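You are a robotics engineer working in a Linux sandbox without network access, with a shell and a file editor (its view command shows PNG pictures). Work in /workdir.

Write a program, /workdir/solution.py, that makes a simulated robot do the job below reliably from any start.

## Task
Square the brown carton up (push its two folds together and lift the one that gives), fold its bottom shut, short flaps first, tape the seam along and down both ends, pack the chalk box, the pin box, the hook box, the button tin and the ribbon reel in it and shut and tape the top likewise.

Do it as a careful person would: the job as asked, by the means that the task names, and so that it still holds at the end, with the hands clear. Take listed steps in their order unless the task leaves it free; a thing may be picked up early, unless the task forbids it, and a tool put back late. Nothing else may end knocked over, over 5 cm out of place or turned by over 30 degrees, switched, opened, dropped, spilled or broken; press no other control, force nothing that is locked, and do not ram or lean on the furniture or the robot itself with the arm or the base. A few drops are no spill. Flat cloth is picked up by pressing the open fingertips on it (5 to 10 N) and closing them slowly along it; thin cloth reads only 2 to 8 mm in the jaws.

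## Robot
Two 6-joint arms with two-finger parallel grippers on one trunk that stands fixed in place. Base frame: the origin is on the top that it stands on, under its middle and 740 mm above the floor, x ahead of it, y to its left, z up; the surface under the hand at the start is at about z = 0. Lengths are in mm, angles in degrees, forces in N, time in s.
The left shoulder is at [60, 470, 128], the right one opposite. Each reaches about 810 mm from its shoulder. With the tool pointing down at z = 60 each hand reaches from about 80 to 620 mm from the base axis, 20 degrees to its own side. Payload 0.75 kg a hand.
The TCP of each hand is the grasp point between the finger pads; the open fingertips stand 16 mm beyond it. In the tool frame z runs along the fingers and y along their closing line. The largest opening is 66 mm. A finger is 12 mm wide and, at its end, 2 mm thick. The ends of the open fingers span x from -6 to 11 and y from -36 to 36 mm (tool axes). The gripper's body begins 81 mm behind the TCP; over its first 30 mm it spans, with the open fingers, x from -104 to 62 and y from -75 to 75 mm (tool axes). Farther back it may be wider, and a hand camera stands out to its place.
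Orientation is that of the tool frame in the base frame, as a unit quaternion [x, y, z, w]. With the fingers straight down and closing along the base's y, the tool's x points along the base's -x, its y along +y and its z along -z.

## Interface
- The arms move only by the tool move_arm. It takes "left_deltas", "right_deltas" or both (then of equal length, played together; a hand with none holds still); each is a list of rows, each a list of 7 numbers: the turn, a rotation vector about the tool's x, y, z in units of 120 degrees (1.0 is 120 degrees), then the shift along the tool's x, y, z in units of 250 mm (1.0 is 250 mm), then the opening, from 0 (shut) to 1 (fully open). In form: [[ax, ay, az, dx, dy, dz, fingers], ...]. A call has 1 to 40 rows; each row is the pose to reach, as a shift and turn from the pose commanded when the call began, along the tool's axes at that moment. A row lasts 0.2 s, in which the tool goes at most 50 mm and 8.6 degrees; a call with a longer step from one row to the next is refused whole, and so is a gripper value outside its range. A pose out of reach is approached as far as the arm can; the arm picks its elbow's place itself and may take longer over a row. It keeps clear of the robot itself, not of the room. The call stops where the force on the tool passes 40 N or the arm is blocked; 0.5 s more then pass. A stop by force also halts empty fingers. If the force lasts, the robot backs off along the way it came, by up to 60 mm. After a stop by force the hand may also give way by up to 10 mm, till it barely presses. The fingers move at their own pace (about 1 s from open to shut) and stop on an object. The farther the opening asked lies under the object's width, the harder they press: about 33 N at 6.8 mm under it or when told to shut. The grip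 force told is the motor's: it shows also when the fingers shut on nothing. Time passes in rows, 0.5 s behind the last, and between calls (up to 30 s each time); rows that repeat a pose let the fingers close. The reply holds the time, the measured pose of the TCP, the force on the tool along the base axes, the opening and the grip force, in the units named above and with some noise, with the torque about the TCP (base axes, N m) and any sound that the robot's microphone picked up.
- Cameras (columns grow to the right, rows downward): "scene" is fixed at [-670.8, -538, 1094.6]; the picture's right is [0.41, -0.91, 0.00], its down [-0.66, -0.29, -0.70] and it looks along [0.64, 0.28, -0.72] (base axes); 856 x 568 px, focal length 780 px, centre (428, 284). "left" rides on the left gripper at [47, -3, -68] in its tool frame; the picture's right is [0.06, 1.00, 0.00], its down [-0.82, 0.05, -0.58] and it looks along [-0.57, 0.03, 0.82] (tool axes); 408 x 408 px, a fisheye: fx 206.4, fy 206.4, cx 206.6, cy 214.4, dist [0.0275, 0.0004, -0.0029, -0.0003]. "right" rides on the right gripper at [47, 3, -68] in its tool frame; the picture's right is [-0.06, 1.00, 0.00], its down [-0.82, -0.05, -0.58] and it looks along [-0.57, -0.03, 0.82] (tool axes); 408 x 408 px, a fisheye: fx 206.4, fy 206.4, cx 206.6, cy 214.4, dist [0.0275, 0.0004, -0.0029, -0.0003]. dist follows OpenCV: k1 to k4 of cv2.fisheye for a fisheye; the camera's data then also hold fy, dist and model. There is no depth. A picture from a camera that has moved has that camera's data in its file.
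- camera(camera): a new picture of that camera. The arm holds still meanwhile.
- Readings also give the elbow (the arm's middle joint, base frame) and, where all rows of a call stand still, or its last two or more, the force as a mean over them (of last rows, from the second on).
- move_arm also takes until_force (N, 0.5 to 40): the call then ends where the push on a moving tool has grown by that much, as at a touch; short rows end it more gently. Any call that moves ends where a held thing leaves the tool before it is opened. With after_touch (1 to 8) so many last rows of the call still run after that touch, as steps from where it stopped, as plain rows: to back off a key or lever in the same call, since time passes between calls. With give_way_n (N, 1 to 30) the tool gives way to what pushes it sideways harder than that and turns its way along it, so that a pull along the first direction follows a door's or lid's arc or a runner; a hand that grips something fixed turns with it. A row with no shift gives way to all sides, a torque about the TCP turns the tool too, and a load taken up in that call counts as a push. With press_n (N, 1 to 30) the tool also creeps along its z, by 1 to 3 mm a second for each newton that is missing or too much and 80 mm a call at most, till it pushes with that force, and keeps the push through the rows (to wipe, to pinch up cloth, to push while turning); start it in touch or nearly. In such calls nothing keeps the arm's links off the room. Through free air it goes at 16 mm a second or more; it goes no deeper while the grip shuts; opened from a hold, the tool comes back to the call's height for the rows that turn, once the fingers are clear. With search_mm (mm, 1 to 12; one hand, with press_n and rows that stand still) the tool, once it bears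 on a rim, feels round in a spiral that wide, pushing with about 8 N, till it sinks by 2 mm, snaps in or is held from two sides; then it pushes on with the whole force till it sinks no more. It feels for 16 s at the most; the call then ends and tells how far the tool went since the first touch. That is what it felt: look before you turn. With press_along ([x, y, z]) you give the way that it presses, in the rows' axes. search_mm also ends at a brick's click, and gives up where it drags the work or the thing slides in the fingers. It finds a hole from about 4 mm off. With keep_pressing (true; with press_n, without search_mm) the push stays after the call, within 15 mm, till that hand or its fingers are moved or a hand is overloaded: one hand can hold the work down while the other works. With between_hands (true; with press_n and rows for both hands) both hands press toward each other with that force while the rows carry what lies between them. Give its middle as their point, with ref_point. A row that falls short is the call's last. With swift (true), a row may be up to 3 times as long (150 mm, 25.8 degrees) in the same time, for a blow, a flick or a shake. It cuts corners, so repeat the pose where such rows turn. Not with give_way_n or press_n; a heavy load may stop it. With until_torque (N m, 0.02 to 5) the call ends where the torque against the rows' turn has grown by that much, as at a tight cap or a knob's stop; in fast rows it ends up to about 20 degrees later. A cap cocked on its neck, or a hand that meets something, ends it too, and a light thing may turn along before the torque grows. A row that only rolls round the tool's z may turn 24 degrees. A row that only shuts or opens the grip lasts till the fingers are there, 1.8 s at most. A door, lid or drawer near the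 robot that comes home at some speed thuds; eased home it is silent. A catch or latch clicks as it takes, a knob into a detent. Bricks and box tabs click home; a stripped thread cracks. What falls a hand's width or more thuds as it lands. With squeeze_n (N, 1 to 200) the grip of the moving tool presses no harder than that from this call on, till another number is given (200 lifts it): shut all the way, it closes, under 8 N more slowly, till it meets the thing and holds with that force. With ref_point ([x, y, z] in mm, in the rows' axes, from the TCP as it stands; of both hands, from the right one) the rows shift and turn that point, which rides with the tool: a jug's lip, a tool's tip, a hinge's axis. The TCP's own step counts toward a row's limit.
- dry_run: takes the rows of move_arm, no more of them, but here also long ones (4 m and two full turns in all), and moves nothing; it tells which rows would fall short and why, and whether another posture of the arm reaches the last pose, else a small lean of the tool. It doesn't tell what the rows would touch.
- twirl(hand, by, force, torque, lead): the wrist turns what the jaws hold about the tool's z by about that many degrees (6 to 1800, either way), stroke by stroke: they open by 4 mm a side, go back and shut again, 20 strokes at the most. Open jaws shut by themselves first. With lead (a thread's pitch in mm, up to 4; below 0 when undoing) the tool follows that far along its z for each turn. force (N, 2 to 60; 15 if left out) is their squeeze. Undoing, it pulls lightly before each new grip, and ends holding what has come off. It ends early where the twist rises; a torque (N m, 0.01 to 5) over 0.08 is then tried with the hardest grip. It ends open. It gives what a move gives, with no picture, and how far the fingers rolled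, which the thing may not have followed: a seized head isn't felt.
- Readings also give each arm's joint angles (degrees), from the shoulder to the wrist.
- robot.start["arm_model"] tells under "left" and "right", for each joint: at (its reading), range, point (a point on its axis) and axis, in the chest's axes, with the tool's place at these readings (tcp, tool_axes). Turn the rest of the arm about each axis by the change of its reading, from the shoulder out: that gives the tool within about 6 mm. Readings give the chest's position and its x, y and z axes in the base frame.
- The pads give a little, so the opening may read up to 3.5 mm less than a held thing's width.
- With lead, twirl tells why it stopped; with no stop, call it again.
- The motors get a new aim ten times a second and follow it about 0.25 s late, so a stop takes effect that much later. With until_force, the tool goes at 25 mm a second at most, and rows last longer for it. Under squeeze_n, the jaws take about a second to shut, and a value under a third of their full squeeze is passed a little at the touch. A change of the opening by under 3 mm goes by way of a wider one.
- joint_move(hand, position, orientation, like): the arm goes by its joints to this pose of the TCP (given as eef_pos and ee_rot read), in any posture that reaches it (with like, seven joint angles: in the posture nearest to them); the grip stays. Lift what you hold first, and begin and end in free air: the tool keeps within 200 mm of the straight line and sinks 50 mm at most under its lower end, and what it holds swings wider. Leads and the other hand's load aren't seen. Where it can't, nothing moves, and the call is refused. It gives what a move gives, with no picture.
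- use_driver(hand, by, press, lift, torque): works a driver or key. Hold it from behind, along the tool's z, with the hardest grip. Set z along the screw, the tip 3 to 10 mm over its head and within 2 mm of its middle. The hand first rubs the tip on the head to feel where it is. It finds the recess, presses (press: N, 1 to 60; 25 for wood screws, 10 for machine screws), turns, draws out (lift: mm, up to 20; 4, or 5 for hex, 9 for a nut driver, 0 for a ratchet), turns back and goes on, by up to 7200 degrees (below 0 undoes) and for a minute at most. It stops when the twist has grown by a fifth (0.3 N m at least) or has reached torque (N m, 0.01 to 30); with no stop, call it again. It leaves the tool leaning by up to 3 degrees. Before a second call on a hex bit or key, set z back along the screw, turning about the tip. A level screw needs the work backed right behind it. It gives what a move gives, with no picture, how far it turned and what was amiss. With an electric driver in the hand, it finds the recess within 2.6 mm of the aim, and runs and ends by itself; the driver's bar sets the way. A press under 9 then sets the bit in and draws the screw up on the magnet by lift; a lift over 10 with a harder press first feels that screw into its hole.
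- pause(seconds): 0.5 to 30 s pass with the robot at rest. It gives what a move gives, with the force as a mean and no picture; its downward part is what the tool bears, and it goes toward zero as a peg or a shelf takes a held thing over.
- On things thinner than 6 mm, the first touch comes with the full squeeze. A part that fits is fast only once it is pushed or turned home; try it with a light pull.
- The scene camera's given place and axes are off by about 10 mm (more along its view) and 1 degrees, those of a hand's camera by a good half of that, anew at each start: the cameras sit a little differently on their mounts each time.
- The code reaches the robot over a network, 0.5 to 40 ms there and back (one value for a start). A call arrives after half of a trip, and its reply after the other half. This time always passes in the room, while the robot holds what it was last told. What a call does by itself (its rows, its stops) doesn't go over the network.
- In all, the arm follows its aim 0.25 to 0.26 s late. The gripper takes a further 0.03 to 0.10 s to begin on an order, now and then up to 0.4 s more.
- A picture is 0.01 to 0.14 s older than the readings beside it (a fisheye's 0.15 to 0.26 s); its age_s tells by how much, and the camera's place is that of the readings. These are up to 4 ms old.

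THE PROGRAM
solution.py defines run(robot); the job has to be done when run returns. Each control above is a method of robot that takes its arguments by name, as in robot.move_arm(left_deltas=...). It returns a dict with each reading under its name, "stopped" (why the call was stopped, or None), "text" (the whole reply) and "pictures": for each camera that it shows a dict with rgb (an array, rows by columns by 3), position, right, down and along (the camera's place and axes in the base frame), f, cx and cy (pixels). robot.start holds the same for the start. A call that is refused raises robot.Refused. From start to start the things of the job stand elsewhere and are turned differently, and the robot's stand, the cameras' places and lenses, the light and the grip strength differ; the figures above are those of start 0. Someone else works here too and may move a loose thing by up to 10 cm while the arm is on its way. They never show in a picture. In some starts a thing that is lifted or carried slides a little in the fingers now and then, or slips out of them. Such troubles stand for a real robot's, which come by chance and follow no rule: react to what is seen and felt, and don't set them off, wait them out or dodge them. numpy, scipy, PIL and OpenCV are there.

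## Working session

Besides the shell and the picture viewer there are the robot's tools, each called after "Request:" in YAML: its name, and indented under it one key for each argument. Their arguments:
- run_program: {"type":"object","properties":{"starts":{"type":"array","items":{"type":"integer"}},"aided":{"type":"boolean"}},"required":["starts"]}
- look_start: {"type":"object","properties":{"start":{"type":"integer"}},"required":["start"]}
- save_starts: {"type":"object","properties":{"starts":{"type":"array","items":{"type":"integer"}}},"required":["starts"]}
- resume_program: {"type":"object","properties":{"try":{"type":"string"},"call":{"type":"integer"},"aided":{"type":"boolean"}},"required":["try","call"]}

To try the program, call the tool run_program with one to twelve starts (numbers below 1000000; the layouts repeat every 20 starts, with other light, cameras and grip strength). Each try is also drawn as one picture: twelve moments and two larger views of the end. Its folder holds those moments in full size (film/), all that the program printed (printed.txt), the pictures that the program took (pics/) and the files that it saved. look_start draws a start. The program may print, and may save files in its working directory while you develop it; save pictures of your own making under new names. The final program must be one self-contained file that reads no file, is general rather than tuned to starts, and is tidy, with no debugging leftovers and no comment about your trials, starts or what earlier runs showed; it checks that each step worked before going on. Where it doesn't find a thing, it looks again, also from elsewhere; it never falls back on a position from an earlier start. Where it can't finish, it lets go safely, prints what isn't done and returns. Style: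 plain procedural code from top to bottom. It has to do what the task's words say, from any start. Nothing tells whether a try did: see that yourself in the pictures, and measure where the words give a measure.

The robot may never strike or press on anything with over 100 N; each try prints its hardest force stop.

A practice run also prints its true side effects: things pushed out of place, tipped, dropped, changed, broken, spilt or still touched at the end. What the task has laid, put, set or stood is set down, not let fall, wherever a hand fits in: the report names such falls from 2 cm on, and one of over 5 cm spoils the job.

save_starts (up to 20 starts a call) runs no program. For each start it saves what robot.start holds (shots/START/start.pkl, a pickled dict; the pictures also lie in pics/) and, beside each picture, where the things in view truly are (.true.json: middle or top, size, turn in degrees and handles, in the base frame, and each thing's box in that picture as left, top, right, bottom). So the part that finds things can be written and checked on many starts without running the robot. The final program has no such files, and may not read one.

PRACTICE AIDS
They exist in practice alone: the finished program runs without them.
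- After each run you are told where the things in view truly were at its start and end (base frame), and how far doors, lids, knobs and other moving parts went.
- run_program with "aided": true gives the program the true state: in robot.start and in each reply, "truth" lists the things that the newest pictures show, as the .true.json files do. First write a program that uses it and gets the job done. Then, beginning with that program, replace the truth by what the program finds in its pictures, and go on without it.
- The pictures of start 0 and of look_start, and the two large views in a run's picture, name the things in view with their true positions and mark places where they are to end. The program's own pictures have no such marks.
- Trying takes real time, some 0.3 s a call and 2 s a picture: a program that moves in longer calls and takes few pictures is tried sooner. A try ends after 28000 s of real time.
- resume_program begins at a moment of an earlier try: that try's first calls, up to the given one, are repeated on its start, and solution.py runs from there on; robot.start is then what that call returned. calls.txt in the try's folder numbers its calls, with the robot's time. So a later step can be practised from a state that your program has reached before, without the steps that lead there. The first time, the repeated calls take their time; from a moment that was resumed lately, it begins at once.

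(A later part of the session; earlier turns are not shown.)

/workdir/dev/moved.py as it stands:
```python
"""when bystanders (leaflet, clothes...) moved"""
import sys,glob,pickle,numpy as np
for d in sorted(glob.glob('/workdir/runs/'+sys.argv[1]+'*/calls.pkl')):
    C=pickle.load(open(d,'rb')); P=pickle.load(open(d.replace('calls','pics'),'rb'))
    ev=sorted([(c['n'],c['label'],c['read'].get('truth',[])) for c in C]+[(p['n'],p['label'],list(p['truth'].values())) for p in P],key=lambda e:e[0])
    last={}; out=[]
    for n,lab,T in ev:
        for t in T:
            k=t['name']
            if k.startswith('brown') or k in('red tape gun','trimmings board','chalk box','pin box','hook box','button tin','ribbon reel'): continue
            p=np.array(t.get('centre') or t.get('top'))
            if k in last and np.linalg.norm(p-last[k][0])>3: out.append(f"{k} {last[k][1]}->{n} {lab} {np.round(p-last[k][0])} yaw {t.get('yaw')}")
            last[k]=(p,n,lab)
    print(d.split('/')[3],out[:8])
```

Request:
run_program:
  starts: [120,121,122,123,125,126,127,129,132,133,135,139]
  aided: true

```text
start 120: the program ran to its end; ended at 1088 s after 620 calls; force stops 0; side effects: pk goods was pushed out of place; picture: runs/069_start120/film.png
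truly, at the start (base frame, mm): chalk box middle [176.0, -107.0, 26.0], turned 96.0 degrees; brown carton inside top [117.0, -301.0, 79.0], turned -89.0 degrees; pin box middle [241.0, 87.0, 23.0], turned 104.0 degrees; hook box middle [258.0, -11.0, 25.0], turned 100.0 degrees; button tin middle [143.0, 76.0, 26.0], turned 100.0 degrees; ribbon reel middle [157.0, -15.0, 26.0], turned 90.0 degrees; brown carton back top flap middle [244.0, -448.0, 11.0], turned to 0.0 degrees (shut 90.0, open 0.0); carton leaflet middle [502.0, -362.0, 133.0], turned -103.0 degrees; brown carton back wall middle [160.0, -450.0, 11.0], turned to 178.0 degrees (shut 90.0, open 0.0); brown carton front top flap middle [240.0, -298.0, 2.0], turned to 0.0 degrees (shut 90.0, open 0.0); purple shorts middle [465.0, 284.0, 22.0]; red tape gun middle [179.0, -627.0, 29.0], turned 2.0 degrees; brown carton left top flap middle [236.0, -263.0, 8.0], turned to 0.0 degrees (shut 90.0, open 0.0); brown carton back bottom flap middle [76.0, -452.0, 11.0], turned to 0.0 degrees (shut 90.0, open 0.0); brown carton left wall middle [156.0, -265.0, 8.0], turned to 2.0 degrees (shut 90.0, open 0.0); brown carton front bottom flap middle [73.0, -302.0, 2.0], turned to 0.0 degrees (shut 90.0, open 0.0)
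truly, at the end (base frame, mm): brown carton middle [224.0, 69.0, 122.0], turned -164.0 degrees; chalk box middle [169.0, 197.0, 26.0], turned 97.0 degrees; brown carton inside top [246.0, -4.0, 161.0], turned -164.0 degrees; pin box middle [233.0, 393.0, 23.0], turned 104.0 degrees; hook box middle [251.0, 293.0, 25.0], turned 100.0 degrees; button tin middle [143.0, 360.0, 26.0], turned 110.0 degrees; ribbon reel middle [150.0, 289.0, 26.0], turned 90.0 degrees; red tape gun middle [190.0, -646.0, 29.0], turned 0.0 degrees; brown carton front bottom flap middle [235.0, 33.0, 167.0], turned to 90.4 degrees (shut 90.0, open 0.0); brown carton left bottom flap middle [317.0, 16.0, 162.0], turned to 91.7 degrees (shut 90.0, open 0.0); brown carton left wall middle [354.0, 27.0, 122.0], turned to 90.6 degrees (shut 90.0, open 0.0); brown carton right bottom flap middle [176.0, -25.0, 162.0], turned to 92.4 degrees (shut 90.0, open 0.0); brown carton back bottom flap middle [258.0, -41.0, 167.0], turned to 90.1 degrees (shut 90.0, open 0.0); brown carton front top flap middle [224.0, 70.0, 38.0], turned to -0.6 degrees (shut 90.0, open 0.0); trimmings board middle [200.0, 297.0, 6.0], turned 100.0 degrees; brown carton right wall middle [139.0, -36.0, 122.0], turned to 90.6 degrees (shut 90.0, open 0.0)
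truly, parts that move: brown carton back top flap turns from 90 (shut) to 0 (open) degrees: 0 at the start, -2 to 4.4 on the way, 0.8 at the end; brown carton back wall turns from 90 (shut) to 0 (open) degrees: 178 at the start, 45 to 178 on the way, 89.4 at the end; brown carton front top flap turns from 90 (shut) to 0 (open) degrees: 0 at the start, -4.6 to 1.9 on the way, -0.6 at the end; brown carton left top flap turns from 90 (shut) to 0 (open) degrees: 0 at the start, 0 to 0 on the way, 0 at the end; brown carton back bottom flap turns from 90 (shut) to 0 (open) degrees: 0 at the start, -72.7 to 90.6 on the way, 90.1 at the end; brown carton left wall turns from 90 (shut) to 0 (open) degrees: 2 at the start, 2 to 135 on the way, 90.6 at the end; brown carton front bottom flap turns from 90 (shut) to 0 (open) degrees: 0 at the start, -66.8 to 90.7 on the way, 90.4 at the end; brown carton left bottom flap turns from 90 (shut) to 0 (open) degrees: 0 at the start, 0 to 149.1 on the way, 91.7 at the end

start 121: the program ran to its end; ended at 1247 s after 658 calls; force stops 0; side effects: pk goods was pushed out of place; picture: runs/069_start121/film.png
truly, at the start (base frame, mm): chalk box middle [370.0, -11.0, 26.0], turned 166.0 degrees; brown carton inside top [103.0, -241.0, 79.0], turned -78.0 degrees; pin box middle [211.0, 118.0, 23.0], turned 173.0 degrees; hook box middle [309.0, 100.0, 25.0], turned 169.0 degrees; button tin middle [187.0, 23.0, 26.0], turned 170.0 degrees; ribbon reel middle [277.0, 4.0, 26.0], turned 160.0 degrees; carton leaflet middle [473.0, -331.0, 133.0], turned -87.0 degrees; brown carton back top flap middle [255.0, -363.0, 11.0], turned to 0.0 degrees (shut 90.0, open 0.0); purple shorts middle [465.0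, 284.0, 22.0]; brown carton back wall middle [173.0, -380.0, 11.0], turned to 178.0 degrees (shut 90.0, open 0.0); brown carton front top flap middle [224.0, -216.0, 2.0], turned to 0.0 degrees (shut 90.0, open 0.0); brown carton left top flap middle [213.0, -182.0, 8.0], turned to 0.0 degrees (shut 90.0, open 0.0); brown carton back bottom flap middle [91.0, -397.0, 11.0], turned to 0.0 degrees (shut 90.0, open 0.0); red tape gun middle [178.0, -641.0, 29.0], turned -10.0 degrees; brown carton left wall middle [135.0, -199.0, 8.0], turned to 2.0 degrees (shut 90.0, open 0.0); thread stand base middle [525.0, -345.0, 638.0], turned -90.0 degrees
truly, at the end (base frame, mm): brown carton middle [223.0, 67.0, 122.0], turned -165.0 degrees; chalk box middle [200.0, 201.0, 26.0], turned 163.0 degrees; brown carton inside top [244.0, -7.0, 161.0], turned -165.0 degrees; pin box middle [48.0, 340.0, 23.0], turned 170.0 degrees; hook box middle [145.0, 316.0, 25.0], turned 166.0 degrees; button tin middle [19.0, 246.0, 26.0], turned 166.0 degrees; ribbon reel middle [108.0, 222.0, 26.0], turned 156.0 degrees; red tape gun middle [181.0, -657.0, 29.0], turned -10.0 degrees; brown carton front bottom flap middle [234.0, 31.0, 167.0], turned to 90.3 degrees (shut 90.0, open 0.0); brown carton left bottom flap middle [317.0, 13.0, 163.0], turned to 90.8 degrees (shut 90.0, open 0.0); brown carton left wall middle [353.0, 24.0, 122.0], turned to 91.2 degrees (shut 90.0, open 0.0); brown carton right bottom flap middle [174.0, -25.0, 163.0], turned to 90.9 degrees (shut 90.0, open 0.0); brown carton back bottom flap middle [257.0, -43.0, 167.0], turned to 90.1 degrees (shut 90.0, open 0.0); brown carton front top flap middle [223.0, 68.0, 38.0], turned to -1.4 degrees (shut 90.0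, open 0.0); trimmings board middle [122.0, 271.0, 6.0], turned 166.0 degrees; brown carton right wall middle [138.0, -36.0, 122.0], turned to 91.2 degrees (shut 90.0, open 0.0)
truly, parts that move: brown carton back top flap turns from 90 (shut) to 0 (open) degrees: 0 at the start, -2.8 to 3 on the way, 1.1 at the end; brown carton back wall turns from 90 (shut) to 0 (open) degrees: 178 at the start, 45 to 178 on the way, 88.8 at the end; brown carton front top flap turns from 90 (shut) to 0 (open) degrees: 0 at the start, -4.1 to 2.3 on the way, -1.4 at the end; brown carton left top flap turns from 90 (shut) to 0 (open) degrees: 0 at the start, 0 to 0 on the way, -0 at the end; brown carton back bottom flap turns from 90 (shut) to 0 (open) degrees: 0 at the start, -63.6 to 90.5 on the way, 90.1 at the end; brown carton left wall turns from 90 (shut) to 0 (open) degrees: 2 at the start, 2 to 135 on the way, 91.2 at the end; brown carton left bottom flap turns from 90 (shut) to 0 (open) degrees: 0 at the start, -4.1 to 149.7 on the way, 90.8 at the end; brown carton front bottom flap turns from 90 (shut) to 0 (open) degrees: 0 at the start, -69.3 to 90.4 on the way, 90.3 at the end

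start 122: the program ran to its end; ended at 1020 s after 611 calls; force stops 0; side effects: pk goods was pushed out of place; picture: runs/069_start122/film.png
truly, at the start (base frame, mm): chalk box middle [293.0, 206.0, 26.0], turned -94.0 degrees; brown carton inside top [85.0, -275.0, 79.0], turned -107.0 degrees; pin box middle [195.0, 26.0, 23.0], turned -87.0 degrees; hook box middle [195.0, 126.0, 25.0], turned -91.0 degrees; button tin middle [293.0, 20.0, 26.0], turned -90.0 degrees; ribbon reel middle [295.0, 112.0, 26.0], turned -100.0 degrees; carton leaflet middle [460.0, -323.0, 133.0], turned -90.0 degrees; brown carton left top flap middle [210.0, -276.0, 8.0], turned to 0.0 degrees (shut 90.0, open 0.0); brown carton front top flap middle [203.0, -311.0, 2.0], turned to 0.0 degrees (shut 90.0, open 0.0); brown carton back top flap middle [159.0, -454.0, 11.0], turned to 0.0 degrees (shut 90.0, open 0.0); brown carton left wall middle [134.0, -253.0, 8.0], turned to 2.0 degrees (shut 90.0, open 0.0); purple shorts middle [464.0, 284.0, 22.0]; brown carton back wall middle [79.0, -430.0, 11.0], turned to 178.0 degrees (shut 90.0, open 0.0); brown carton left bottom flap middle [57.0, -229.0, 8.0], turned to 0.0 degrees (shut 90.0, open 0.0); brown carton front bottom flap middle [43.0, -262.0, 2.0], turned to 0.0 degrees (shut 90.0, open 0.0); red tape gun middle [167.0, -622.0, 29.0], turned -2.0 degrees
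truly, at the end (base frame, mm): brown carton middle [235.0, 68.0, 122.0], turned -166.0 degrees; chalk box middle [222.0, 386.0, 26.0], turned -94.0 degrees; brown carton inside top [253.0, -7.0, 161.0], turned -166.0 degrees; pin box middle [123.0, 206.0, 23.0], turned -87.0 degrees; hook box middle [123.0, 306.0, 25.0], turned -91.0 degrees; button tin middle [221.0, 200.0, 26.0], turned -90.0 degrees; ribbon reel middle [223.0, 292.0, 26.0], turned -100.0 degrees; red tape gun middle [169.0, -655.0, 29.0], turned -2.0 degrees; brown carton front bottom flap middle [244.0, 31.0, 167.0], turned to 90.4 degrees (shut 90.0, open 0.0); brown carton left bottom flap middle [328.0, 10.0, 163.0], turned to 91.1 degrees (shut 90.0, open 0.0); brown carton left wall middle [365.0, 21.0, 122.0], turned to 92.4 degrees (shut 90.0, open 0.0); brown carton right bottom flap middle [185.0, -22.0, 162.0], turned to 91.4 degrees (shut 90.0, open 0.0); brown carton back bottom flap middle [269.0, -43.0, 167.0], turned to 89.9 degrees (shut 90.0, open 0.0); brown carton front top flap middle [234.0, 69.0, 38.0], turned to -1.5 degrees (shut 90.0, open 0.0); trimmings board middle [173.0, 294.0, 6.0], turned -90.0 degrees; brown carton right wall middle [148.0, -34.0, 122.0], turned to 92.4 degrees (shut 90.0, open 0.0)
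truly, parts that move: brown carton left top flap turns from 90 (shut) to 0 (open) degrees: 0 at the start, 0 to 0 on the way, 0 at the end; brown carton front top flap turns from 90 (shut) to 0 (open) degrees: 0 at the start, -4.2 to 9.3 on the way, -1.5 at the end; brown carton back top flap turns from 90 (shut) to 0 (open) degrees: 0 at the start, -3.5 to 3 on the way, 0 at the end; brown carton left wall turns from 90 (shut) to 0 (open) degrees: 2 at the start, 2 to 135 on the way, 92.4 at the end; brown carton back wall turns from 90 (shut) to 0 (open) degrees: 178 at the start, 45 to 178 on the way, 87.6 at the end; brown carton left bottom flap turns from 90 (shut) to 0 (open) degrees: 0 at the start, 0 to 150.8 on the way, 91.1 at the end; brown carton front bottom flap turns from 90 (shut) to 0 (open) degrees: 0 at the start, -66.9 to 90.8 on the way, 90.4 at the end; brown carton back bottom flap turns from 90 (shut) to 0 (open) degrees: 0 at the start, -59.6 to 90.4 on the way, 89.9 at the end

start 123: the program ran to its end; ended at 1462 s after 865 calls; force stops 0; side effects: none; picture: runs/069_start123/film.png
truly, at the start (base frame, mm): brown carton middle [117.0, -283.0, 2.0], turned -83.0 degrees; chalk box middle [256.0, 81.0, 26.0], turned -102.0 degrees; brown carton inside top [78.0, -288.0, 79.0], turned -83.0 degrees; pin box middle [133.0, -83.0, 23.0], turned -95.0 degrees; hook box middle [148.0, 16.0, 25.0], turned -99.0 degrees; button tin middle [229.0, -103.0, 26.0], turned -98.0 degrees; ribbon reel middle [245.0, -12.0, 26.0], turned -108.0 degrees; trimmings board middle [196.0, -3.0, 6.0], turned -98.0 degrees; carton leaflet middle [456.0, -359.0, 133.0], turned -93.0 degrees; brown carton back top flap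 middle [219.0, -422.0, 11.0], turned to 0.0 degrees (shut 90.0, open 0.0); brown carton left top flap middle [193.0, -238.0, 8.0], turned to 0.0 degrees (shut 90.0, open 0.0); brown carton front top flap middle [201.0, -273.0, 2.0], turned to 0.0 degrees (shut 90.0, open 0.0); brown carton back wall middle [135.0, -432.0, 11.0], turned to 178.0 degrees (shut 90.0, open 0.0); brown carton left wall middle [113.0, -248.0, 8.0], turned to 2.0 degrees (shut 90.0, open 0.0); purple shorts middle [464.0, 284.0, 22.0]; green t-shirt middle [633.0, 4.0, 29.0]
truly, at the end (base frame, mm): brown carton middle [169.0, -172.0, 47.0], turned -5.0 degrees; brown carton back top flap middle [157.0, -287.0, 93.0], turned to 90.4 degrees (shut 90.0, open 0.0); trimmings board middle [197.0, 3.0, 6.0], turned -98.0 degrees; brown carton right top flap middle [235.0, -255.0, 86.0], turned to 95.3 degrees (shut 90.0, open 0.0); brown carton left top flap middle [88.0, -242.0, 87.0], turned to 94.0 degrees (shut 90.0, open 0.0); brown carton back wall middle [153.0, -325.0, 47.0], turned to 89.5 degrees (shut 90.0, open 0.0); brown carton front top flap middle [165.0, -211.0, 93.0], turned to 90.6 degrees (shut 90.0, open 0.0); brown carton right wall middle [272.0, -260.0, 47.0], turned to 90.5 degrees (shut 90.0, open 0.0); brown carton left wall middle [50.0, -238.0, 47.0], turned to 90.5 degrees (shut 90.0, open 0.0); carton leaflet middle [456.0, -359.0, 133.0], turned -93.0 degrees; purple shorts middle [464.0, 284.0, 22.0]; red tape gun middle [153.0, -650.0, 29.0], turned 13.0 degrees
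truly, parts that move: brown carton back top flap turns from 90 (shut) to 0 (open) degrees: 0 at the start, -106.4 to 90.7 on the way, 90.4 at the end; brown carton left top flap turns from 90 (shut) to 0 (open) degrees: 0 at the start, 0 to 149.4 on the way, 94 at the end; brown carton front top flap turns from 90 (shut) to 0 (open) degrees: 0 at the start, -109.3 to 90.8 on the way, 90.6 at the end; brown carton back wall turns from 90 (shut) to 0 (open) degrees: 178 at the start, 45 to 178 on the way, 89.5 at the end; brown carton left wall turns from 90 (shut) to 0 (open) degrees: 2 at the start, 2 to 135 on the way, 90.5 at the end; brown carton left bottom flap turns from 90 (shut) to 0 (open) degrees: 0 at the start, -1.4 to 150.4 on the way, 89.8 at the end; brown carton front bottom flap turns from 90 (shut) to 0 (open) degrees: 0 at the start, -66.5 to 90.9 on the way, 90 at the end; brown carton back bottom flap turns from 90 (shut) to 0 (open) degrees: 0 at the start, -63.8 to 90.7 on the way, 90.1 at the end

start 125: the program ran to its end; ended at 101 s after 69 calls; force stops 0; side effects: none; picture: runs/069_start125/film.png
truly, at the start (base frame, mm): brown carton middle [119.0, -258.0, 2.0], turned -66.0 degrees; chalk box middle [364.0, -40.0, 26.0], turned 179.0 degrees; brown carton inside top [83.0, -274.0, 79.0], turned -66.0 degrees; pin box middle [180.0, 50.0, 23.0], turned -174.0 degrees; hook box middle [280.0, 54.0, 25.0], turned -178.0 degrees; button tin middle [178.0, -48.0, 26.0], turned -178.0 degrees; ribbon reel middle [270.0, -46.0, 26.0], turned 172.0 degrees; trimmings board middle [270.0, 4.0, 6.0], turned -178.0 degrees; carton leaflet middle [475.0, -335.0, 133.0], turned -94.0 degrees; brown carton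 back top flap middle [257.0, -361.0, 11.0], turned to 0.0 degrees (shut 90.0, open 0.0); brown carton left top flap middle [178.0, -194.0, 8.0], turned to 0.0 degrees (shut 90.0, open 0.0); brown carton back wall middle [180.0, -395.0, 11.0], turned to 178.0 degrees (shut 90.0, open 0.0); brown carton front top flap middle [196.0, -224.0, 2.0], turned to 0.0 degrees (shut 90.0, open 0.0); brown carton back bottom flap middle [104.0, -429.0, 11.0], turned to 0.0 degrees (shut 90.0, open 0.0); brown carton left wall middle [105.0, -226.0, 8.0], turned to 2.0 degrees (shut 90.0, open 0.0); red tape gun middle [170.0, -683.0, 29.0], turned -18.0 degrees
truly, at the end (base frame, mm): brown carton middle [119.0, -258.0, 2.0], turned -66.0 degrees; chalk box middle [364.0, -40.0, 26.0], turned 179.0 degrees; brown carton inside top [83.0, -274.0, 79.0], turned -66.0 degrees; pin box middle [180.0, 50.0, 23.0], turned -174.0 degrees; hook box middle [280.0, 54.0, 25.0], turned -178.0 degrees; button tin middle [178.0, -48.0, 26.0], turned -178.0 degrees; ribbon reel middle [295.0, -27.0, 26.0], turned 178.0 degrees; carton leaflet middle [475.0, -335.0, 133.0], turned -94.0 degrees; purple shorts middle [465.0, 284.0, 22.0]; trimmings board middle [270.0, 4.0, 6.0], turned -178.0 degrees; brown carton back top flap middle [257.0, -361.0, 11.0], turned to 0.0 degrees (shut 90.0, open 0.0); brown carton back wall middle [180.0, -395.0, 11.0], turned to 178.0 degrees (shut 90.0, open 0.0); brown carton front top flap middle [196.0, -224.0, 2.0], turned to 0.0 degrees (shut 90.0, open 0.0)
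truly, parts that move: brown carton back top flap turns from 90 (shut) to 0 (open) degrees: 0 at the start, 0 to 0 on the way, 0 at the end; brown carton left top flap turns from 90 (shut) to 0 (open) degrees: 0 at the start, 0 to 0 on the way, 0 at the end; brown carton back wall turns from 90 (shut) to 0 (open) degrees: 178 at the start, 178 to 178 on the way, 178 at the end; brown carton front top flap turns from 90 (shut) to 0 (open) degrees: 0 at the start, 0 to 0 on the way, 0 at the end; brown carton back bottom flap turns from 90 (shut) to 0 (open) degrees: 0 at the start, 0 to 0 on the way, 0 at the end; brown carton left wall turns from 90 (shut) to 0 (open) degrees: 2 at the start, 2 to 2 on the way, 2 at the end; brown carton left bottom flap turns from 90 (shut) to 0 (open) degrees: 0 at the start, 0 to 0 on the way, 0 at the end; brown carton front bottom flap turns from 90 (shut) to 0 (open) degrees: 0 at the start, 0 to 0 on the way, 0 at the end

start 126: the program ran to its end; ended at 2198 s after 1218 calls; force stops 0; side effects: none; picture: runs/069_start126/film.png
truly, at the start (base frame, mm): brown carton middle [87.0, -271.0, 2.0], turned -104.0 degrees; chalk box middle [122.0, -69.0, 26.0], turned 81.0 degrees; brown carton inside top [48.0, -261.0, 79.0], turned -104.0 degrees; pin box middle [236.0, 101.0, 23.0], turned 88.0 degrees; hook box middle [227.0, 1.0, 25.0], turned 84.0 degrees; button tin middle [139.0, 116.0, 26.0], turned 85.0 degrees; ribbon reel middle [128.0, 25.0, 26.0], turned 75.0 degrees; carton leaflet middle [417.0, -362.0, 133.0], turned -90.0 degrees; trimmings board middle [178.0, 18.0, 6.0], turned 85.0 degrees; brown carton front top flap middle [168.0, -292.0, 2.0], turned to 0.0 degrees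 (shut 90.0, open 0.0); brown carton left top flap middle [173.0, -257.0, 8.0], turned to 0.0 degrees (shut 90.0, open 0.0); brown carton back top flap middle [131.0, -437.0, 11.0], turned to 0.0 degrees (shut 90.0, open 0.0); green t-shirt middle [583.0, 54.0, 29.0]; brown carton left wall middle [95.0, -237.0, 8.0], turned to 2.0 degrees (shut 90.0, open 0.0); brown carton back wall middle [49.0, -416.0, 11.0], turned to 178.0 degrees (shut 90.0, open 0.0); red tape gun middle [121.0, -634.0, 29.0], turned -14.0 degrees
truly, at the end (base frame, mm): brown carton middle [176.0, -169.0, 47.0], turned -5.0 degrees; brown carton back top flap middle [161.0, -283.0, 93.0], turned to 90.1 degrees (shut 90.0, open 0.0); trimmings board middle [179.0, 26.0, 6.0], turned 83.0 degrees; brown carton left top flap middle [93.0, -239.0, 88.0], turned to 91.0 degrees (shut 90.0, open 0.0); brown carton right top flap middle [240.0, -251.0, 88.0], turned to 91.5 degrees (shut 90.0, open 0.0); brown carton back wall middle [157.0, -321.0, 47.0], turned to 88.2 degrees (shut 90.0, open 0.0); brown carton front top flap middle [173.0, -207.0, 93.0], turned to 90.3 degrees (shut 90.0, open 0.0); brown carton left wall middle [55.0, -234.0, 47.0], turned to 91.8 degrees (shut 90.0, open 0.0); brown carton right wall middle [278.0, -256.0, 47.0], turned to 91.8 degrees (shut 90.0, open 0.0); carton leaflet middle [417.0, -362.0, 133.0], turned -90.0 degrees; purple shorts middle [415.0, 334.0, 22.0]; green t-shirt middle [583.0, 54.0, 29.0]; red tape gun middle [131.0, -688.0, 29.0], turned -16.0 degrees
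truly, parts that move: brown carton front top flap turns from 90 (shut) to 0 (open) degrees: 0 at the start, -104.2 to 90.4 on the way, 90.3 at the end; brown carton left top flap turns from 90 (shut) to 0 (open) degrees: 0 at the start, 0 to 150.4 on the way, 91 at the end; brown carton back top flap turns from 90 (shut) to 0 (open) degrees: 0 at the start, -104.4 to 90.4 on the way, 90.1 at the end; brown carton left wall turns from 90 (shut) to 0 (open) degrees: 2 at the start, 2 to 135 on the way, 91.8 at the end; brown carton back wall turns from 90 (shut) to 0 (open) degrees: 178 at the start, 45 to 178 on the way, 88.2 at the end; brown carton left bottom flap turns from 90 (shut) to 0 (open) degrees: 0 at the start, 0 to 148.7 on the way, 89.7 at the end; brown carton front bottom flap turns from 90 (shut) to 0 (open) degrees: 0 at the start, -69.1 to 90.4 on the way, 90 at the end; brown carton back bottom flap turns from 90 (shut) to 0 (open) degrees: 0 at the start, -63.3 to 90.4 on the way, 90 at the end

start 127: the program ran to its end; ended at 1009 s after 569 calls; force stops 0; side effects: pk goods was pushed out of place; picture: runs/069_start127/film.png
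truly, at the start (base frame, mm): chalk box middle [256.0, 164.0, 26.0], turned -105.0 degrees; brown carton inside top [31.0, -212.0, 79.0], turned -111.0 degrees; pin box middle [125.0, 6.0, 23.0], turned -98.0 degrees; hook box middle [144.0, 104.0, 25.0], turned -102.0 degrees; button tin middle [220.0, -18.0, 26.0], turned -101.0 degrees; ribbon reel middle [240.0, 72.0, 26.0], turned -111.0 degrees; carton leaflet middle [402.0, -312.0, 133.0], turned -85.0 degrees; purple shorts middle [414.0, 334.0, 22.0]; brown carton back top flap middle [94.0, -395.0, 11.0], turned to 0.0 degrees (shut 90.0, open 0.0); brown carton front top flap middle [147.0, -255.0, 2.0], turned to 0.0 degrees (shut 90.0, open 0.0); brown carton left top flap middle [156.0, -221.0, 8.0], turned to 0.0 degrees (shut 90.0, open 0.0); red tape gun middle [93.0, -637.0, 29.0], turned 3.0 degrees; brown carton back wall middle [16.0, -366.0, 11.0], turned to 178.0 degrees (shut 90.0, open 0.0); brown carton left wall middle [81.0, -193.0, 8.0], turned to 2.0 degrees (shut 90.0, open 0.0); thread stand base middle [475.0, -295.0, 638.0], turned -90.0 degrees
truly, at the end (base frame, mm): brown carton middle [230.0, 71.0, 122.0], turned -163.0 degrees; chalk box middle [222.0, 378.0, 26.0], turned -106.0 degrees; brown carton inside top [252.0, -3.0, 161.0], turned -163.0 degrees; pin box middle [88.0, 225.0, 23.0], turned -99.0 degrees; hook box middle [109.0, 321.0, 25.0], turned -103.0 degrees; button tin middle [182.0, 197.0, 26.0], turned -102.0 degrees; ribbon reel middle [204.0, 286.0, 26.0], turned -112.0 degrees; red tape gun middle [93.0, -638.0, 29.0], turned 3.0 degrees; brown carton front bottom flap middle [241.0, 34.0, 167.0], turned to 90.3 degrees (shut 90.0, open 0.0);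 brown carton left bottom flap middle [325.0, 18.0, 163.0], turned to 90.7 degrees (shut 90.0, open 0.0); brown carton left wall middle [361.0, 29.0, 122.0], turned to 91.4 degrees (shut 90.0, open 0.0); brown carton right bottom flap middle [183.0, -23.0, 163.0], turned to 90.9 degrees (shut 90.0, open 0.0); brown carton back bottom flap middle [267.0, -39.0, 167.0], turned to 90.0 degrees (shut 90.0, open 0.0); brown carton front top flap middle [230.0, 72.0, 38.0], turned to -1.5 degrees (shut 90.0, open 0.0); trimmings board middle [155.0, 299.0, 6.0], turned -102.0 degrees; brown carton right wall middle [147.0, -34.0, 122.0], turned to 91.4 degrees (shut 90.0, open 0.0)
truly, parts that move: brown carton back top flap turns from 90 (shut) to 0 (open) degrees: 0 at the start, -3.9 to 2.2 on the way, 0.2 at the end; brown carton front top flap turns from 90 (shut) to 0 (open) degrees: 0 at the start, -4.7 to 2.4 on the way, -1.5 at the end; brown carton left top flap turns from 90 (shut) to 0 (open) degrees: 0 at the start, 0 to 0 on the way, -0 at the end; brown carton back wall turns from 90 (shut) to 0 (open) degrees: 178 at the start, 45 to 178 on the way, 88.6 at the end; brown carton left wall turns from 90 (shut) to 0 (open) degrees: 2 at the start, 2 to 135 on the way, 91.4 at the end; brown carton left bottom flap turns from 90 (shut) to 0 (open) degrees: 0 at the start, 0 to 149.5 on the way, 90.7 at the end; brown carton front bottom flap turns from 90 (shut) to 0 (open) degrees: 0 at the start, -69 to 90.6 on the way, 90.3 at the end; brown carton back bottom flap turns from 90 (shut) to 0 (open) degrees: 0 at the start, -63.4 to 90.5 on the way, 90 at the end

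start 129: the program ran to its end; ended at 1626 s after 889 calls; force stops 0; side effects: none; picture: runs/069_start129/film.png
truly, at the start (base frame, mm): brown carton middle [139.0, -283.0, 2.0], turned -84.0 degrees; chalk box middle [246.0, 290.0, 26.0], turned -115.0 degrees; brown carton inside top [99.0, -287.0, 79.0], turned -84.0 degrees; pin box middle [89.0, 158.0, 23.0], turned -108.0 degrees; hook box middle [126.0, 251.0, 25.0], turned -112.0 degrees; button tin middle [178.0, 117.0, 26.0], turned -111.0 degrees; ribbon reel middle [214.0, 202.0, 26.0], turned -121.0 degrees; carton leaflet middle [420.0, -295.0, 133.0], turned -90.0 degrees; brown carton left top flap middle [215.0, -241.0, 8.0], turned to 0.0 degrees (shut 90.0, open 0.0); brown carton front top flap middle [222.0, -275.0, 2.0], turned to 0.0 degrees (shut 90.0, open 0.0); trimmings board middle [168.0, 222.0, 6.0], turned -111.0 degrees; brown carton back top flap middle [237.0, -424.0, 11.0], turned to 0.0 degrees (shut 90.0, open 0.0); brown carton left wall middle [135.0, -249.0, 8.0], turned to 2.0 degrees (shut 90.0, open 0.0); green t-shirt middle [583.0, 54.0, 29.0]; brown carton back wall middle [154.0, -433.0, 11.0], turned to 178.0 degrees (shut 90.0, open 0.0); brown carton left bottom flap middle [56.0, -256.0, 8.0], turned to 0.0 degrees (shut 90.0, open 0.0)
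truly, at the end (base frame, mm): brown carton middle [169.0, -171.0, 47.0], turned -5.0 degrees; brown carton back top flap middle [161.0, -286.0, 93.0], turned to 90.2 degrees (shut 90.0, open 0.0); brown carton right top flap middle [237.0, -254.0, 87.0], turned to 93.0 degrees (shut 90.0, open 0.0); brown carton left top flap middle [90.0, -241.0, 87.0], turned to 93.7 degrees (shut 90.0, open 0.0); trimmings board middle [167.0, 222.0, 6.0], turned -109.0 degrees; brown carton back wall middle [158.0, -324.0, 47.0], turned to 90.5 degrees (shut 90.0, open 0.0); brown carton front top flap middle [166.0, -209.0, 93.0], turned to 90.5 degrees (shut 90.0, open 0.0); purple shorts middle [415.0, 334.0, 22.0]; brown carton left wall middle [52.0, -238.0, 47.0], turned to 89.5 degrees (shut 90.0, open 0.0); carton leaflet middle [420.0, -295.0, 133.0], turned -90.0 degrees; red tape gun middle [117.0, -652.0, 29.0], turned 0.0 degrees
truly, parts that move: brown carton left top flap turns from 90 (shut) to 0 (open) degrees: 0 at the start, 0 to 149.6 on the way, 93.7 at the end; brown carton front top flap turns from 90 (shut) to 0 (open) degrees: 0 at the start, -103.7 to 90.6 on the way, 90.5 at the end; brown carton back top flap turns from 90 (shut) to 0 (open) degrees: 0 at the start, -102.3 to 90.6 on the way, 90.2 at the end; brown carton left wall turns from 90 (shut) to 0 (open) degrees: 2 at the start, 2 to 135 on the way, 89.5 at the end; brown carton back wall turns from 90 (shut) to 0 (open) degrees: 178 at the start, 45 to 178 on the way, 90.5 at the end; brown carton left bottom flap turns from 90 (shut) to 0 (open) degrees: 0 at the start, 0 to 146.2 on the way, 89.7 at the end; brown carton front bottom flap turns from 90 (shut) to 0 (open) degrees: 0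 at the start, -64.2 to 90.5 on the way, 90 at the end; brown carton back bottom flap turns from 90 (shut) to 0 (open) degrees: 0 at the start, -62.9 to 90.5 on the way, 90 at the end

start 132: the program ran to its end; ended at 1288 s after 747 calls; force stops 0; side effects: none; picture: runs/069_start132/film.png
truly, at the start (base frame, mm): brown carton middle [135.0, -227.0, 2.0], turned -98.0 degrees; chalk box middle [272.0, 204.0, 26.0], turned -102.0 degrees; brown carton inside top [96.0, -221.0, 79.0], turned -98.0 degrees; pin box middle [150.0, 39.0, 23.0], turned -95.0 degrees; hook box middle [164.0, 138.0, 25.0], turned -99.0 degrees; button tin middle [246.0, 20.0, 26.0], turned -98.0 degrees; ribbon reel middle [261.0, 110.0, 26.0], turned -108.0 degrees; carton leaflet middle [484.0, -352.0, 133.0], turned -79.0 degrees; trimmings board middle [212.0, 119.0, 6.0], turned -98.0 degrees; brown carton left top flap middle [219.0, -203.0, 8.0], turned to 0.0 degrees (shut 90.0, open 0.0); green t-shirt middle [633.0, 4.0, 29.0]; brown carton back top flap middle [196.0, -387.0, 11.0], turned to 0.0 degrees (shut 90.0, open 0.0); purple shorts middle [465.0, 284.0, 22.0]; brown carton front top flap middle [218.0, -239.0, 2.0], turned to 0.0 degrees (shut 90.0, open 0.0); brown carton left wall middle [140.0, -192.0, 8.0], turned to 2.0 degrees (shut 90.0, open 0.0); brown carton back wall middle [113.0, -375.0, 11.0], turned to 178.0 degrees (shut 90.0, open 0.0)
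truly, at the end (base frame, mm): brown carton middle [166.0, -173.0, 47.0], turned -5.0 degrees; brown carton back top flap middle [153.0, -287.0, 93.0], turned to 90.1 degrees (shut 90.0, open 0.0); brown carton left top flap middle [84.0, -243.0, 88.0], turned to 91.5 degrees (shut 90.0, open 0.0); trimmings board middle [211.0, 126.0, 6.0], turned -97.0 degrees; brown carton right top flap middle [231.0, -255.0, 87.0], turned to 92.7 degrees (shut 90.0, open 0.0); brown carton back wall middle [149.0, -325.0, 47.0], turned to 88.9 degrees (shut 90.0, open 0.0); brown carton front top flap middle [163.0, -211.0, 93.0], turned to 90.4 degrees (shut 90.0, open 0.0); brown carton left wall middle [46.0, -239.0, 47.0], turned to 91.1 degrees (shut 90.0, open 0.0); purple shorts middle [465.0, 284.0, 22.0]; red tape gun middle [137.0, -665.0, 29.0], turned -1.0 degrees; carton leaflet middle [484.0, -352.0, 133.0], turned -79.0 degrees
truly, parts that move: brown carton left top flap turns from 90 (shut) to 0 (open) degrees: 0 at the start, 0 to 149.9 on the way, 91.5 at the end; brown carton back top flap turns from 90 (shut) to 0 (open) degrees: 0 at the start, -104.5 to 90.5 on the way, 90.1 at the end; brown carton front top flap turns from 90 (shut) to 0 (open) degrees: 0 at the start, -107.1 to 90.5 on the way, 90.4 at the end; brown carton left wall turns from 90 (shut) to 0 (open) degrees: 2 at the start, 2 to 135 on the way, 91.1 at the end; brown carton back wall turns from 90 (shut) to 0 (open) degrees: 178 at the start, 45 to 178 on the way, 88.9 at the end; brown carton left bottom flap turns from 90 (shut) to 0 (open) degrees: 0 at the start, 0 to 150.9 on the way, 89.7 at the end; brown carton front bottom flap turns from 90 (shut) to 0 (open) degrees: 0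 at the start, -63.7 to 90.5 on the way, 90 at the end; brown carton back bottom flap turns from 90 (shut) to 0 (open) degrees: 0 at the start, -64.7 to 90.6 on the way, 90 at the end

start 133: the program ran to its end; ended at 1786 s after 1027 calls; force stops 0; side effects: none; picture: runs/069_start133/film.png
truly, at the start (base frame, mm): brown carton middle [185.0, -290.0, 2.0], turned -106.0 degrees; chalk box middle [320.0, -1.0, 26.0], turned -176.0 degrees; brown carton inside top [147.0, -279.0, 79.0], turned -106.0 degrees; pin box middle [129.0, 73.0, 23.0], turned -169.0 degrees; hook box middle [228.0, 86.0, 25.0], turned -173.0 degrees; button tin middle [136.0, -25.0, 26.0], turned -173.0 degrees; ribbon reel middle [227.0, -15.0, 26.0], turned 177.0 degrees; trimmings board middle [223.0, 35.0, 6.0], turned -173.0 degrees; carton leaflet middle [507.0, -350.0, 133.0], turned -72.0 degrees; brown carton left wall middle [195.0, -256.0, 8.0], turned to 2.0 degrees (shut 90.0, open 0.0); brown carton front top flap middle [266.0, -312.0, 2.0], turned to 0.0 degrees (shut 90.0, open 0.0); brown carton left top flap middle [272.0, -278.0, 8.0], turned to 0.0 degrees (shut 90.0, open 0.0); brown carton back top flap middle [225.0, -457.0, 11.0], turned to 0.0 degrees (shut 90.0, open 0.0); brown carton left bottom flap middle [118.0, -234.0, 8.0], turned to 0.0 degrees (shut 90.0, open 0.0); brown carton back wall middle [144.0, -434.0, 11.0], turned to 178.0 degrees (shut 90.0, open 0.0); brown carton front bottom flap middle [104.0, -267.0, 2.0], turned to 0.0 degrees (shut 90.0, open 0.0)
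truly, at the end (base frame, mm): brown carton middle [168.0, -172.0, 47.0], turned -5.0 degrees; brown carton back top flap middle [157.0, -287.0, 93.0], turned to 90.2 degrees (shut 90.0, open 0.0); trimmings board middle [224.0, 37.0, 6.0], turned 177.0 degrees; brown carton left top flap middle [87.0, -242.0, 88.0], turned to 92.3 degrees (shut 90.0, open 0.0); brown carton right top flap middle [234.0, -254.0, 87.0], turned to 92.8 degrees (shut 90.0, open 0.0); brown carton back wall middle [153.0, -325.0, 47.0], turned to 89.7 degrees (shut 90.0, open 0.0); brown carton front top flap middle [165.0, -210.0, 93.0], turned to 90.5 degrees (shut 90.0, open 0.0); brown carton left wall middle [49.0, -239.0, 47.0], turned to 90.3 degrees (shut 90.0, open 0.0); purple shorts middle [464.0, 284.0, 22.0]; red tape gun middle [134.0, -652.0, 29.0], turned 6.0 degrees; carton leaflet middle [507.0, -350.0, 133.0], turned -72.0 degrees; green t-shirt middle [633.0, 4.0, 29.0]
truly, parts that move: brown carton left wall turns from 90 (shut) to 0 (open) degrees: 2 at the start, 2 to 135 on the way, 90.3 at the end; brown carton front top flap turns from 90 (shut) to 0 (open) degrees: 0 at the start, -102.8 to 90.6 on the way, 90.5 at the end; brown carton left top flap turns from 90 (shut) to 0 (open) degrees: 0 at the start, 0 to 149.9 on the way, 92.3 at the end; brown carton back top flap turns from 90 (shut) to 0 (open) degrees: 0 at the start, -102 to 90.5 on the way, 90.2 at the end; brown carton left bottom flap turns from 90 (shut) to 0 (open) degrees: 0 at the start, 0 to 149.4 on the way, 89.7 at the end; brown carton back wall turns from 90 (shut) to 0 (open) degrees: 178 at the start, 45 to 178 on the way, 89.7 at the end; brown carton front bottom flap turns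 from 90 (shut) to 0 (open) degrees: 0 at the start, -65.8 to 90.5 on the way, 90 at the end; brown carton back bottom flap turns from 90 (shut) to 0 (open) degrees: 0 at the start, -65.6 to 90.5 on the way, 90 at the end

start 135: the program ran to its end; ended at 1294 s after 764 calls; force stops 0; side effects: none; picture: runs/069_start135/film.png
truly, at the start (base frame, mm): brown carton middle [61.0, -239.0, 2.0], turned -99.0 degrees; chalk box middle [115.0, -52.0, 26.0], turned 87.0 degrees; brown carton inside top [22.0, -232.0, 79.0], turned -99.0 degrees; pin box middle [212.0, 129.0, 23.0], turned 94.0 degrees; hook box middle [213.0, 29.0, 25.0], turned 90.0 degrees; button tin middle [114.0, 134.0, 26.0], turned 90.0 degrees; ribbon reel middle [112.0, 42.0, 26.0], turned 80.0 degrees; purple shorts middle [415.0, 334.0, 22.0]; carton leaflet middle [436.0, -271.0, 133.0], turned -81.0 degrees; brown carton back top flap middle [120.0, -400.0, 11.0], turned to 0.0 degrees (shut 90.0, open 0.0); red tape gun middle [130.0, -652.0, 29.0], turned 21.0 degrees; brown carton front top flap middle [144.0, -252.0, 2.0], turned to 0.0 degrees (shut 90.0, open 0.0); brown carton back wall middle [37.0, -387.0, 11.0], turned to 178.0 degrees (shut 90.0, open 0.0); brown carton left top flap middle [145.0, -217.0, 8.0], turned to 0.0 degrees (shut 90.0, open 0.0); orange t-shirt middle [593.0, -644.0, 29.0]; brown carton left wall middle [66.0, -204.0, 8.0], turned to 2.0 degrees (shut 90.0, open 0.0)
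truly, at the end (base frame, mm): brown carton middle [173.0, -168.0, 47.0], turned -5.0 degrees; brown carton back top flap middle [161.0, -283.0, 93.0], turned to 90.3 degrees (shut 90.0, open 0.0); trimmings board middle [163.0, 44.0, 6.0], turned 91.0 degrees; brown carton left top flap middle [92.0, -239.0, 88.0], turned to 92.3 degrees (shut 90.0, open 0.0); brown carton right top flap middle [239.0, -250.0, 87.0], turned to 93.3 degrees (shut 90.0, open 0.0); brown carton back wall middle [158.0, -321.0, 47.0], turned to 89.3 degrees (shut 90.0, open 0.0); brown carton front top flap middle [170.0, -206.0, 93.0], turned to 90.5 degrees (shut 90.0, open 0.0); brown carton left wall middle [54.0, -236.0, 47.0], turned to 90.7 degrees (shut 90.0, open 0.0); carton leaflet middle [433.0, -290.0, 133.0], turned -78.0 degrees; purple shorts middle [415.0, 334.0, 22.0]; red tape gun middle [137.0, -651.0, 29.0], turned 21.0 degrees; green t-shirt middle [583.0, 54.0, 29.0]
truly, parts that move: brown carton back top flap turns from 90 (shut) to 0 (open) degrees: 0 at the start, -105.7 to 90.7 on the way, 90.3 at the end; brown carton front top flap turns from 90 (shut) to 0 (open) degrees: 0 at the start, -106.3 to 90.7 on the way, 90.5 at the end; brown carton back wall turns from 90 (shut) to 0 (open) degrees: 178 at the start, 45 to 178 on the way, 89.3 at the end; brown carton left top flap turns from 90 (shut) to 0 (open) degrees: 0 at the start, 0 to 149 on the way, 92.3 at the end; brown carton left wall turns from 90 (shut) to 0 (open) degrees: 2 at the start, 2 to 135 on the way, 90.7 at the end; brown carton left bottom flap turns from 90 (shut) to 0 (open) degrees: 0 at the start, 0 to 150 on the way, 89.8 at the end; brown carton front bottom flap turns from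 90 (shut) to 0 (open) degrees: 0 at the start, -60 to 90.8 on the way, 90 at the end; brown carton back bottom flap turns from 90 (shut) to 0 (open) degrees: 0 at the start, -56.3 to 90.7 on the way, 90 at the end

start 139: the program ran to its end; ended at 1249 s after 741 calls; force stops 0; side effects: none; picture: runs/069_start139/film.png
truly, at the start (base frame, mm): chalk box middle [184.0, -30.0, 26.0], turned 94.0 degrees; brown carton inside top [64.0, -299.0, 79.0], turned -91.0 degrees; pin box middle [257.0, 161.0, 23.0], turned 101.0 degrees; hook box middle [271.0, 62.0, 25.0], turned 97.0 degrees; button tin middle [160.0, 154.0, 26.0], turned 98.0 degrees; ribbon reel middle [170.0, 63.0, 26.0], turned 88.0 degrees; purple shorts middle [465.0, 284.0, 22.0]; carton leaflet middle [495.0, -329.0, 133.0], turned -99.0 degrees; brown carton left top flap middle [184.0, -265.0, 8.0], turned to 0.0 degrees (shut 90.0, open 0.0); brown carton front top flap middle [187.0, -300.0, 2.0], turned to 0.0 degrees (shut 90.0, open 0.0); brown carton back top flap middle [186.0, -450.0, 11.0], turned to 0.0 degrees (shut 90.0, open 0.0); brown carton left wall middle [104.0, -264.0, 8.0], turned to 2.0 degrees (shut 90.0, open 0.0); brown carton back wall middle [102.0, -449.0, 11.0], turned to 178.0 degrees (shut 90.0, open 0.0); brown carton left bottom flap middle [24.0, -263.0, 8.0], turned to 0.0 degrees (shut 90.0, open 0.0); brown carton front bottom flap middle [20.0, -298.0, 2.0], turned to 0.0 degrees (shut 90.0, open 0.0); brown carton back bottom flap middle [18.0, -448.0, 11.0], turned to 0.0 degrees (shut 90.0, open 0.0)
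truly, at the end (base frame, mm): brown carton middle [167.0, -168.0, 47.0], turned -5.0 degrees; brown carton back top flap middle [155.0, -283.0, 93.0], turned to 90.1 degrees (shut 90.0, open 0.0); trimmings board middle [218.0, 71.0, 6.0], turned 98.0 degrees; brown carton left top flap middle [86.0, -239.0, 88.0], turned to 91.6 degrees (shut 90.0, open 0.0); brown carton right top flap middle [233.0, -250.0, 87.0], turned to 92.8 degrees (shut 90.0, open 0.0); brown carton back wall middle [152.0, -321.0, 47.0], turned to 89.0 degrees (shut 90.0, open 0.0); brown carton front top flap middle [164.0, -206.0, 93.0], turned to 90.4 degrees (shut 90.0, open 0.0); brown carton left wall middle [48.0, -236.0, 47.0], turned to 91.0 degrees (shut 90.0, open 0.0); brown carton right wall middle [271.0, -254.0, 47.0], turned to 91.0 degrees (shut 90.0, open 0.0); purple shorts middle [465.0, 284.0, 22.0]; carton leaflet middle [495.0, -329.0, 133.0], turned -99.0 degrees; red tape gun middle [179.0, -693.0, 29.0], turned 11.0 degrees
truly, parts that move: brown carton left top flap turns from 90 (shut) to 0 (open) degrees: 0 at the start, 0 to 150 on the way, 91.6 at the end; brown carton front top flap turns from 90 (shut) to 0 (open) degrees: 0 at the start, -105.8 to 90.6 on the way, 90.4 at the end; brown carton back top flap turns from 90 (shut) to 0 (open) degrees: 0 at the start, -103.4 to 90.5 on the way, 90.1 at the end; brown carton left wall turns from 90 (shut) to 0 (open) degrees: 2 at the start, 2 to 135 on the way, 91 at the end; brown carton back wall turns from 90 (shut) to 0 (open) degrees: 178 at the start, 45 to 178 on the way, 89 at the end; brown carton left bottom flap turns from 90 (shut) to 0 (open) degrees: 0 at the start, 0 to 151.1 on the way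, 89.8 at the end; brown carton front bottom flap turns from 90 (shut) to 0 (open) degrees: 0 at the start, -64.1 to 90.7 on the way, 90 at the end; brown carton back bottom flap turns from 90 (shut) to 0 (open) degrees: 0 at the start, -60.3 to 90.6 on the way, 90 at the end
```

```bash
cd /workdir; for r in runs/069*; do echo "== ${r:14}"; grep -E '>> (!|PRINT|CRASH)' $r/log.txt | sed 's/>> //; s/the commanded pose is now the measured one//' | cut -c1-150 | head -9; done; python3 dev/moved.py 069 | grep -v '\[\]' | cut -c1-300
```

```text
== 120
PRINT 355 Setback: the tape gun does not do its work.
PRINT 481 Setback: the tape gun does not do its work.
PRINT 607 Stopped: the tape gun does not do its work. Not done: shutting and taping its bottom, packing it, shutting and taping its top, sliding the b
== 121
PRINT 168 Setback: the hand has not got the flap.
PRINT 188 Setback: the carton is not to be seen.
PRINT 392 Setback: the tape gun does not do its work.
PRINT 519 Setback: the tape gun does not do its work.
PRINT 645 Stopped: the tape gun does not do its work. Not done: shutting and taping its bottom, packing it, shutting and taping its top, sliding the b
== 122
PRINT 358 Setback: the tape does not hold the flaps.
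PRINT 471 Setback: the tape gun does not do its work.
PRINT 598 Stopped: the tape gun does not do its work. Not done: shutting and taping its bottom, packing it, shutting and taping its top, sliding the b
== 123
PRINT 323 Setback: the tape gun does not do its work.
== 125
PRINT 64 Stopped: the board is not to be seen. Not done: squaring the carton up, shutting and taping its bottom, packing it, shutting and taping its t
== 126
!282 take_gun None right hand out of reach, approached as far as the arm can: row 2 (row 2: the arm would meet the robot's body; short by 12.0 mm and 
PRINT 282 Setback: a place is out of reach.
PRINT 384 Setback: the tape gun does not do its work.
PRINT 514 Setback: the tape gun does not do its work.
PRINT 1039 Setback: the tape gun does not do its work.
== 127
PRINT 306 Setback: the tape gun does not do its work.
PRINT 429 Setback: the tape gun does not do its work.
PRINT 556 Stopped: the tape gun does not do its work. Not done: shutting and taping its bottom, packing it, shutting and taping its top, sliding the b
== 129
PRINT 342 Setback: the tape gun does not do its work.
== 132
!237 take_gun stopped in row 9 (right hand): the held thing left the tool;  
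PRINT 237 Setback: stopped in row 9 (right hand): the held thing left the tool; .
== 133
PRINT 337 Setback: the tape gun does not do its work.
PRINT 464 Setback: the tape gun does not do its work.
== 135
== 139
069_start135 ['carton leaflet 733->734 slide_carton [ -4. -19.   0.] yaw -78.0']
```

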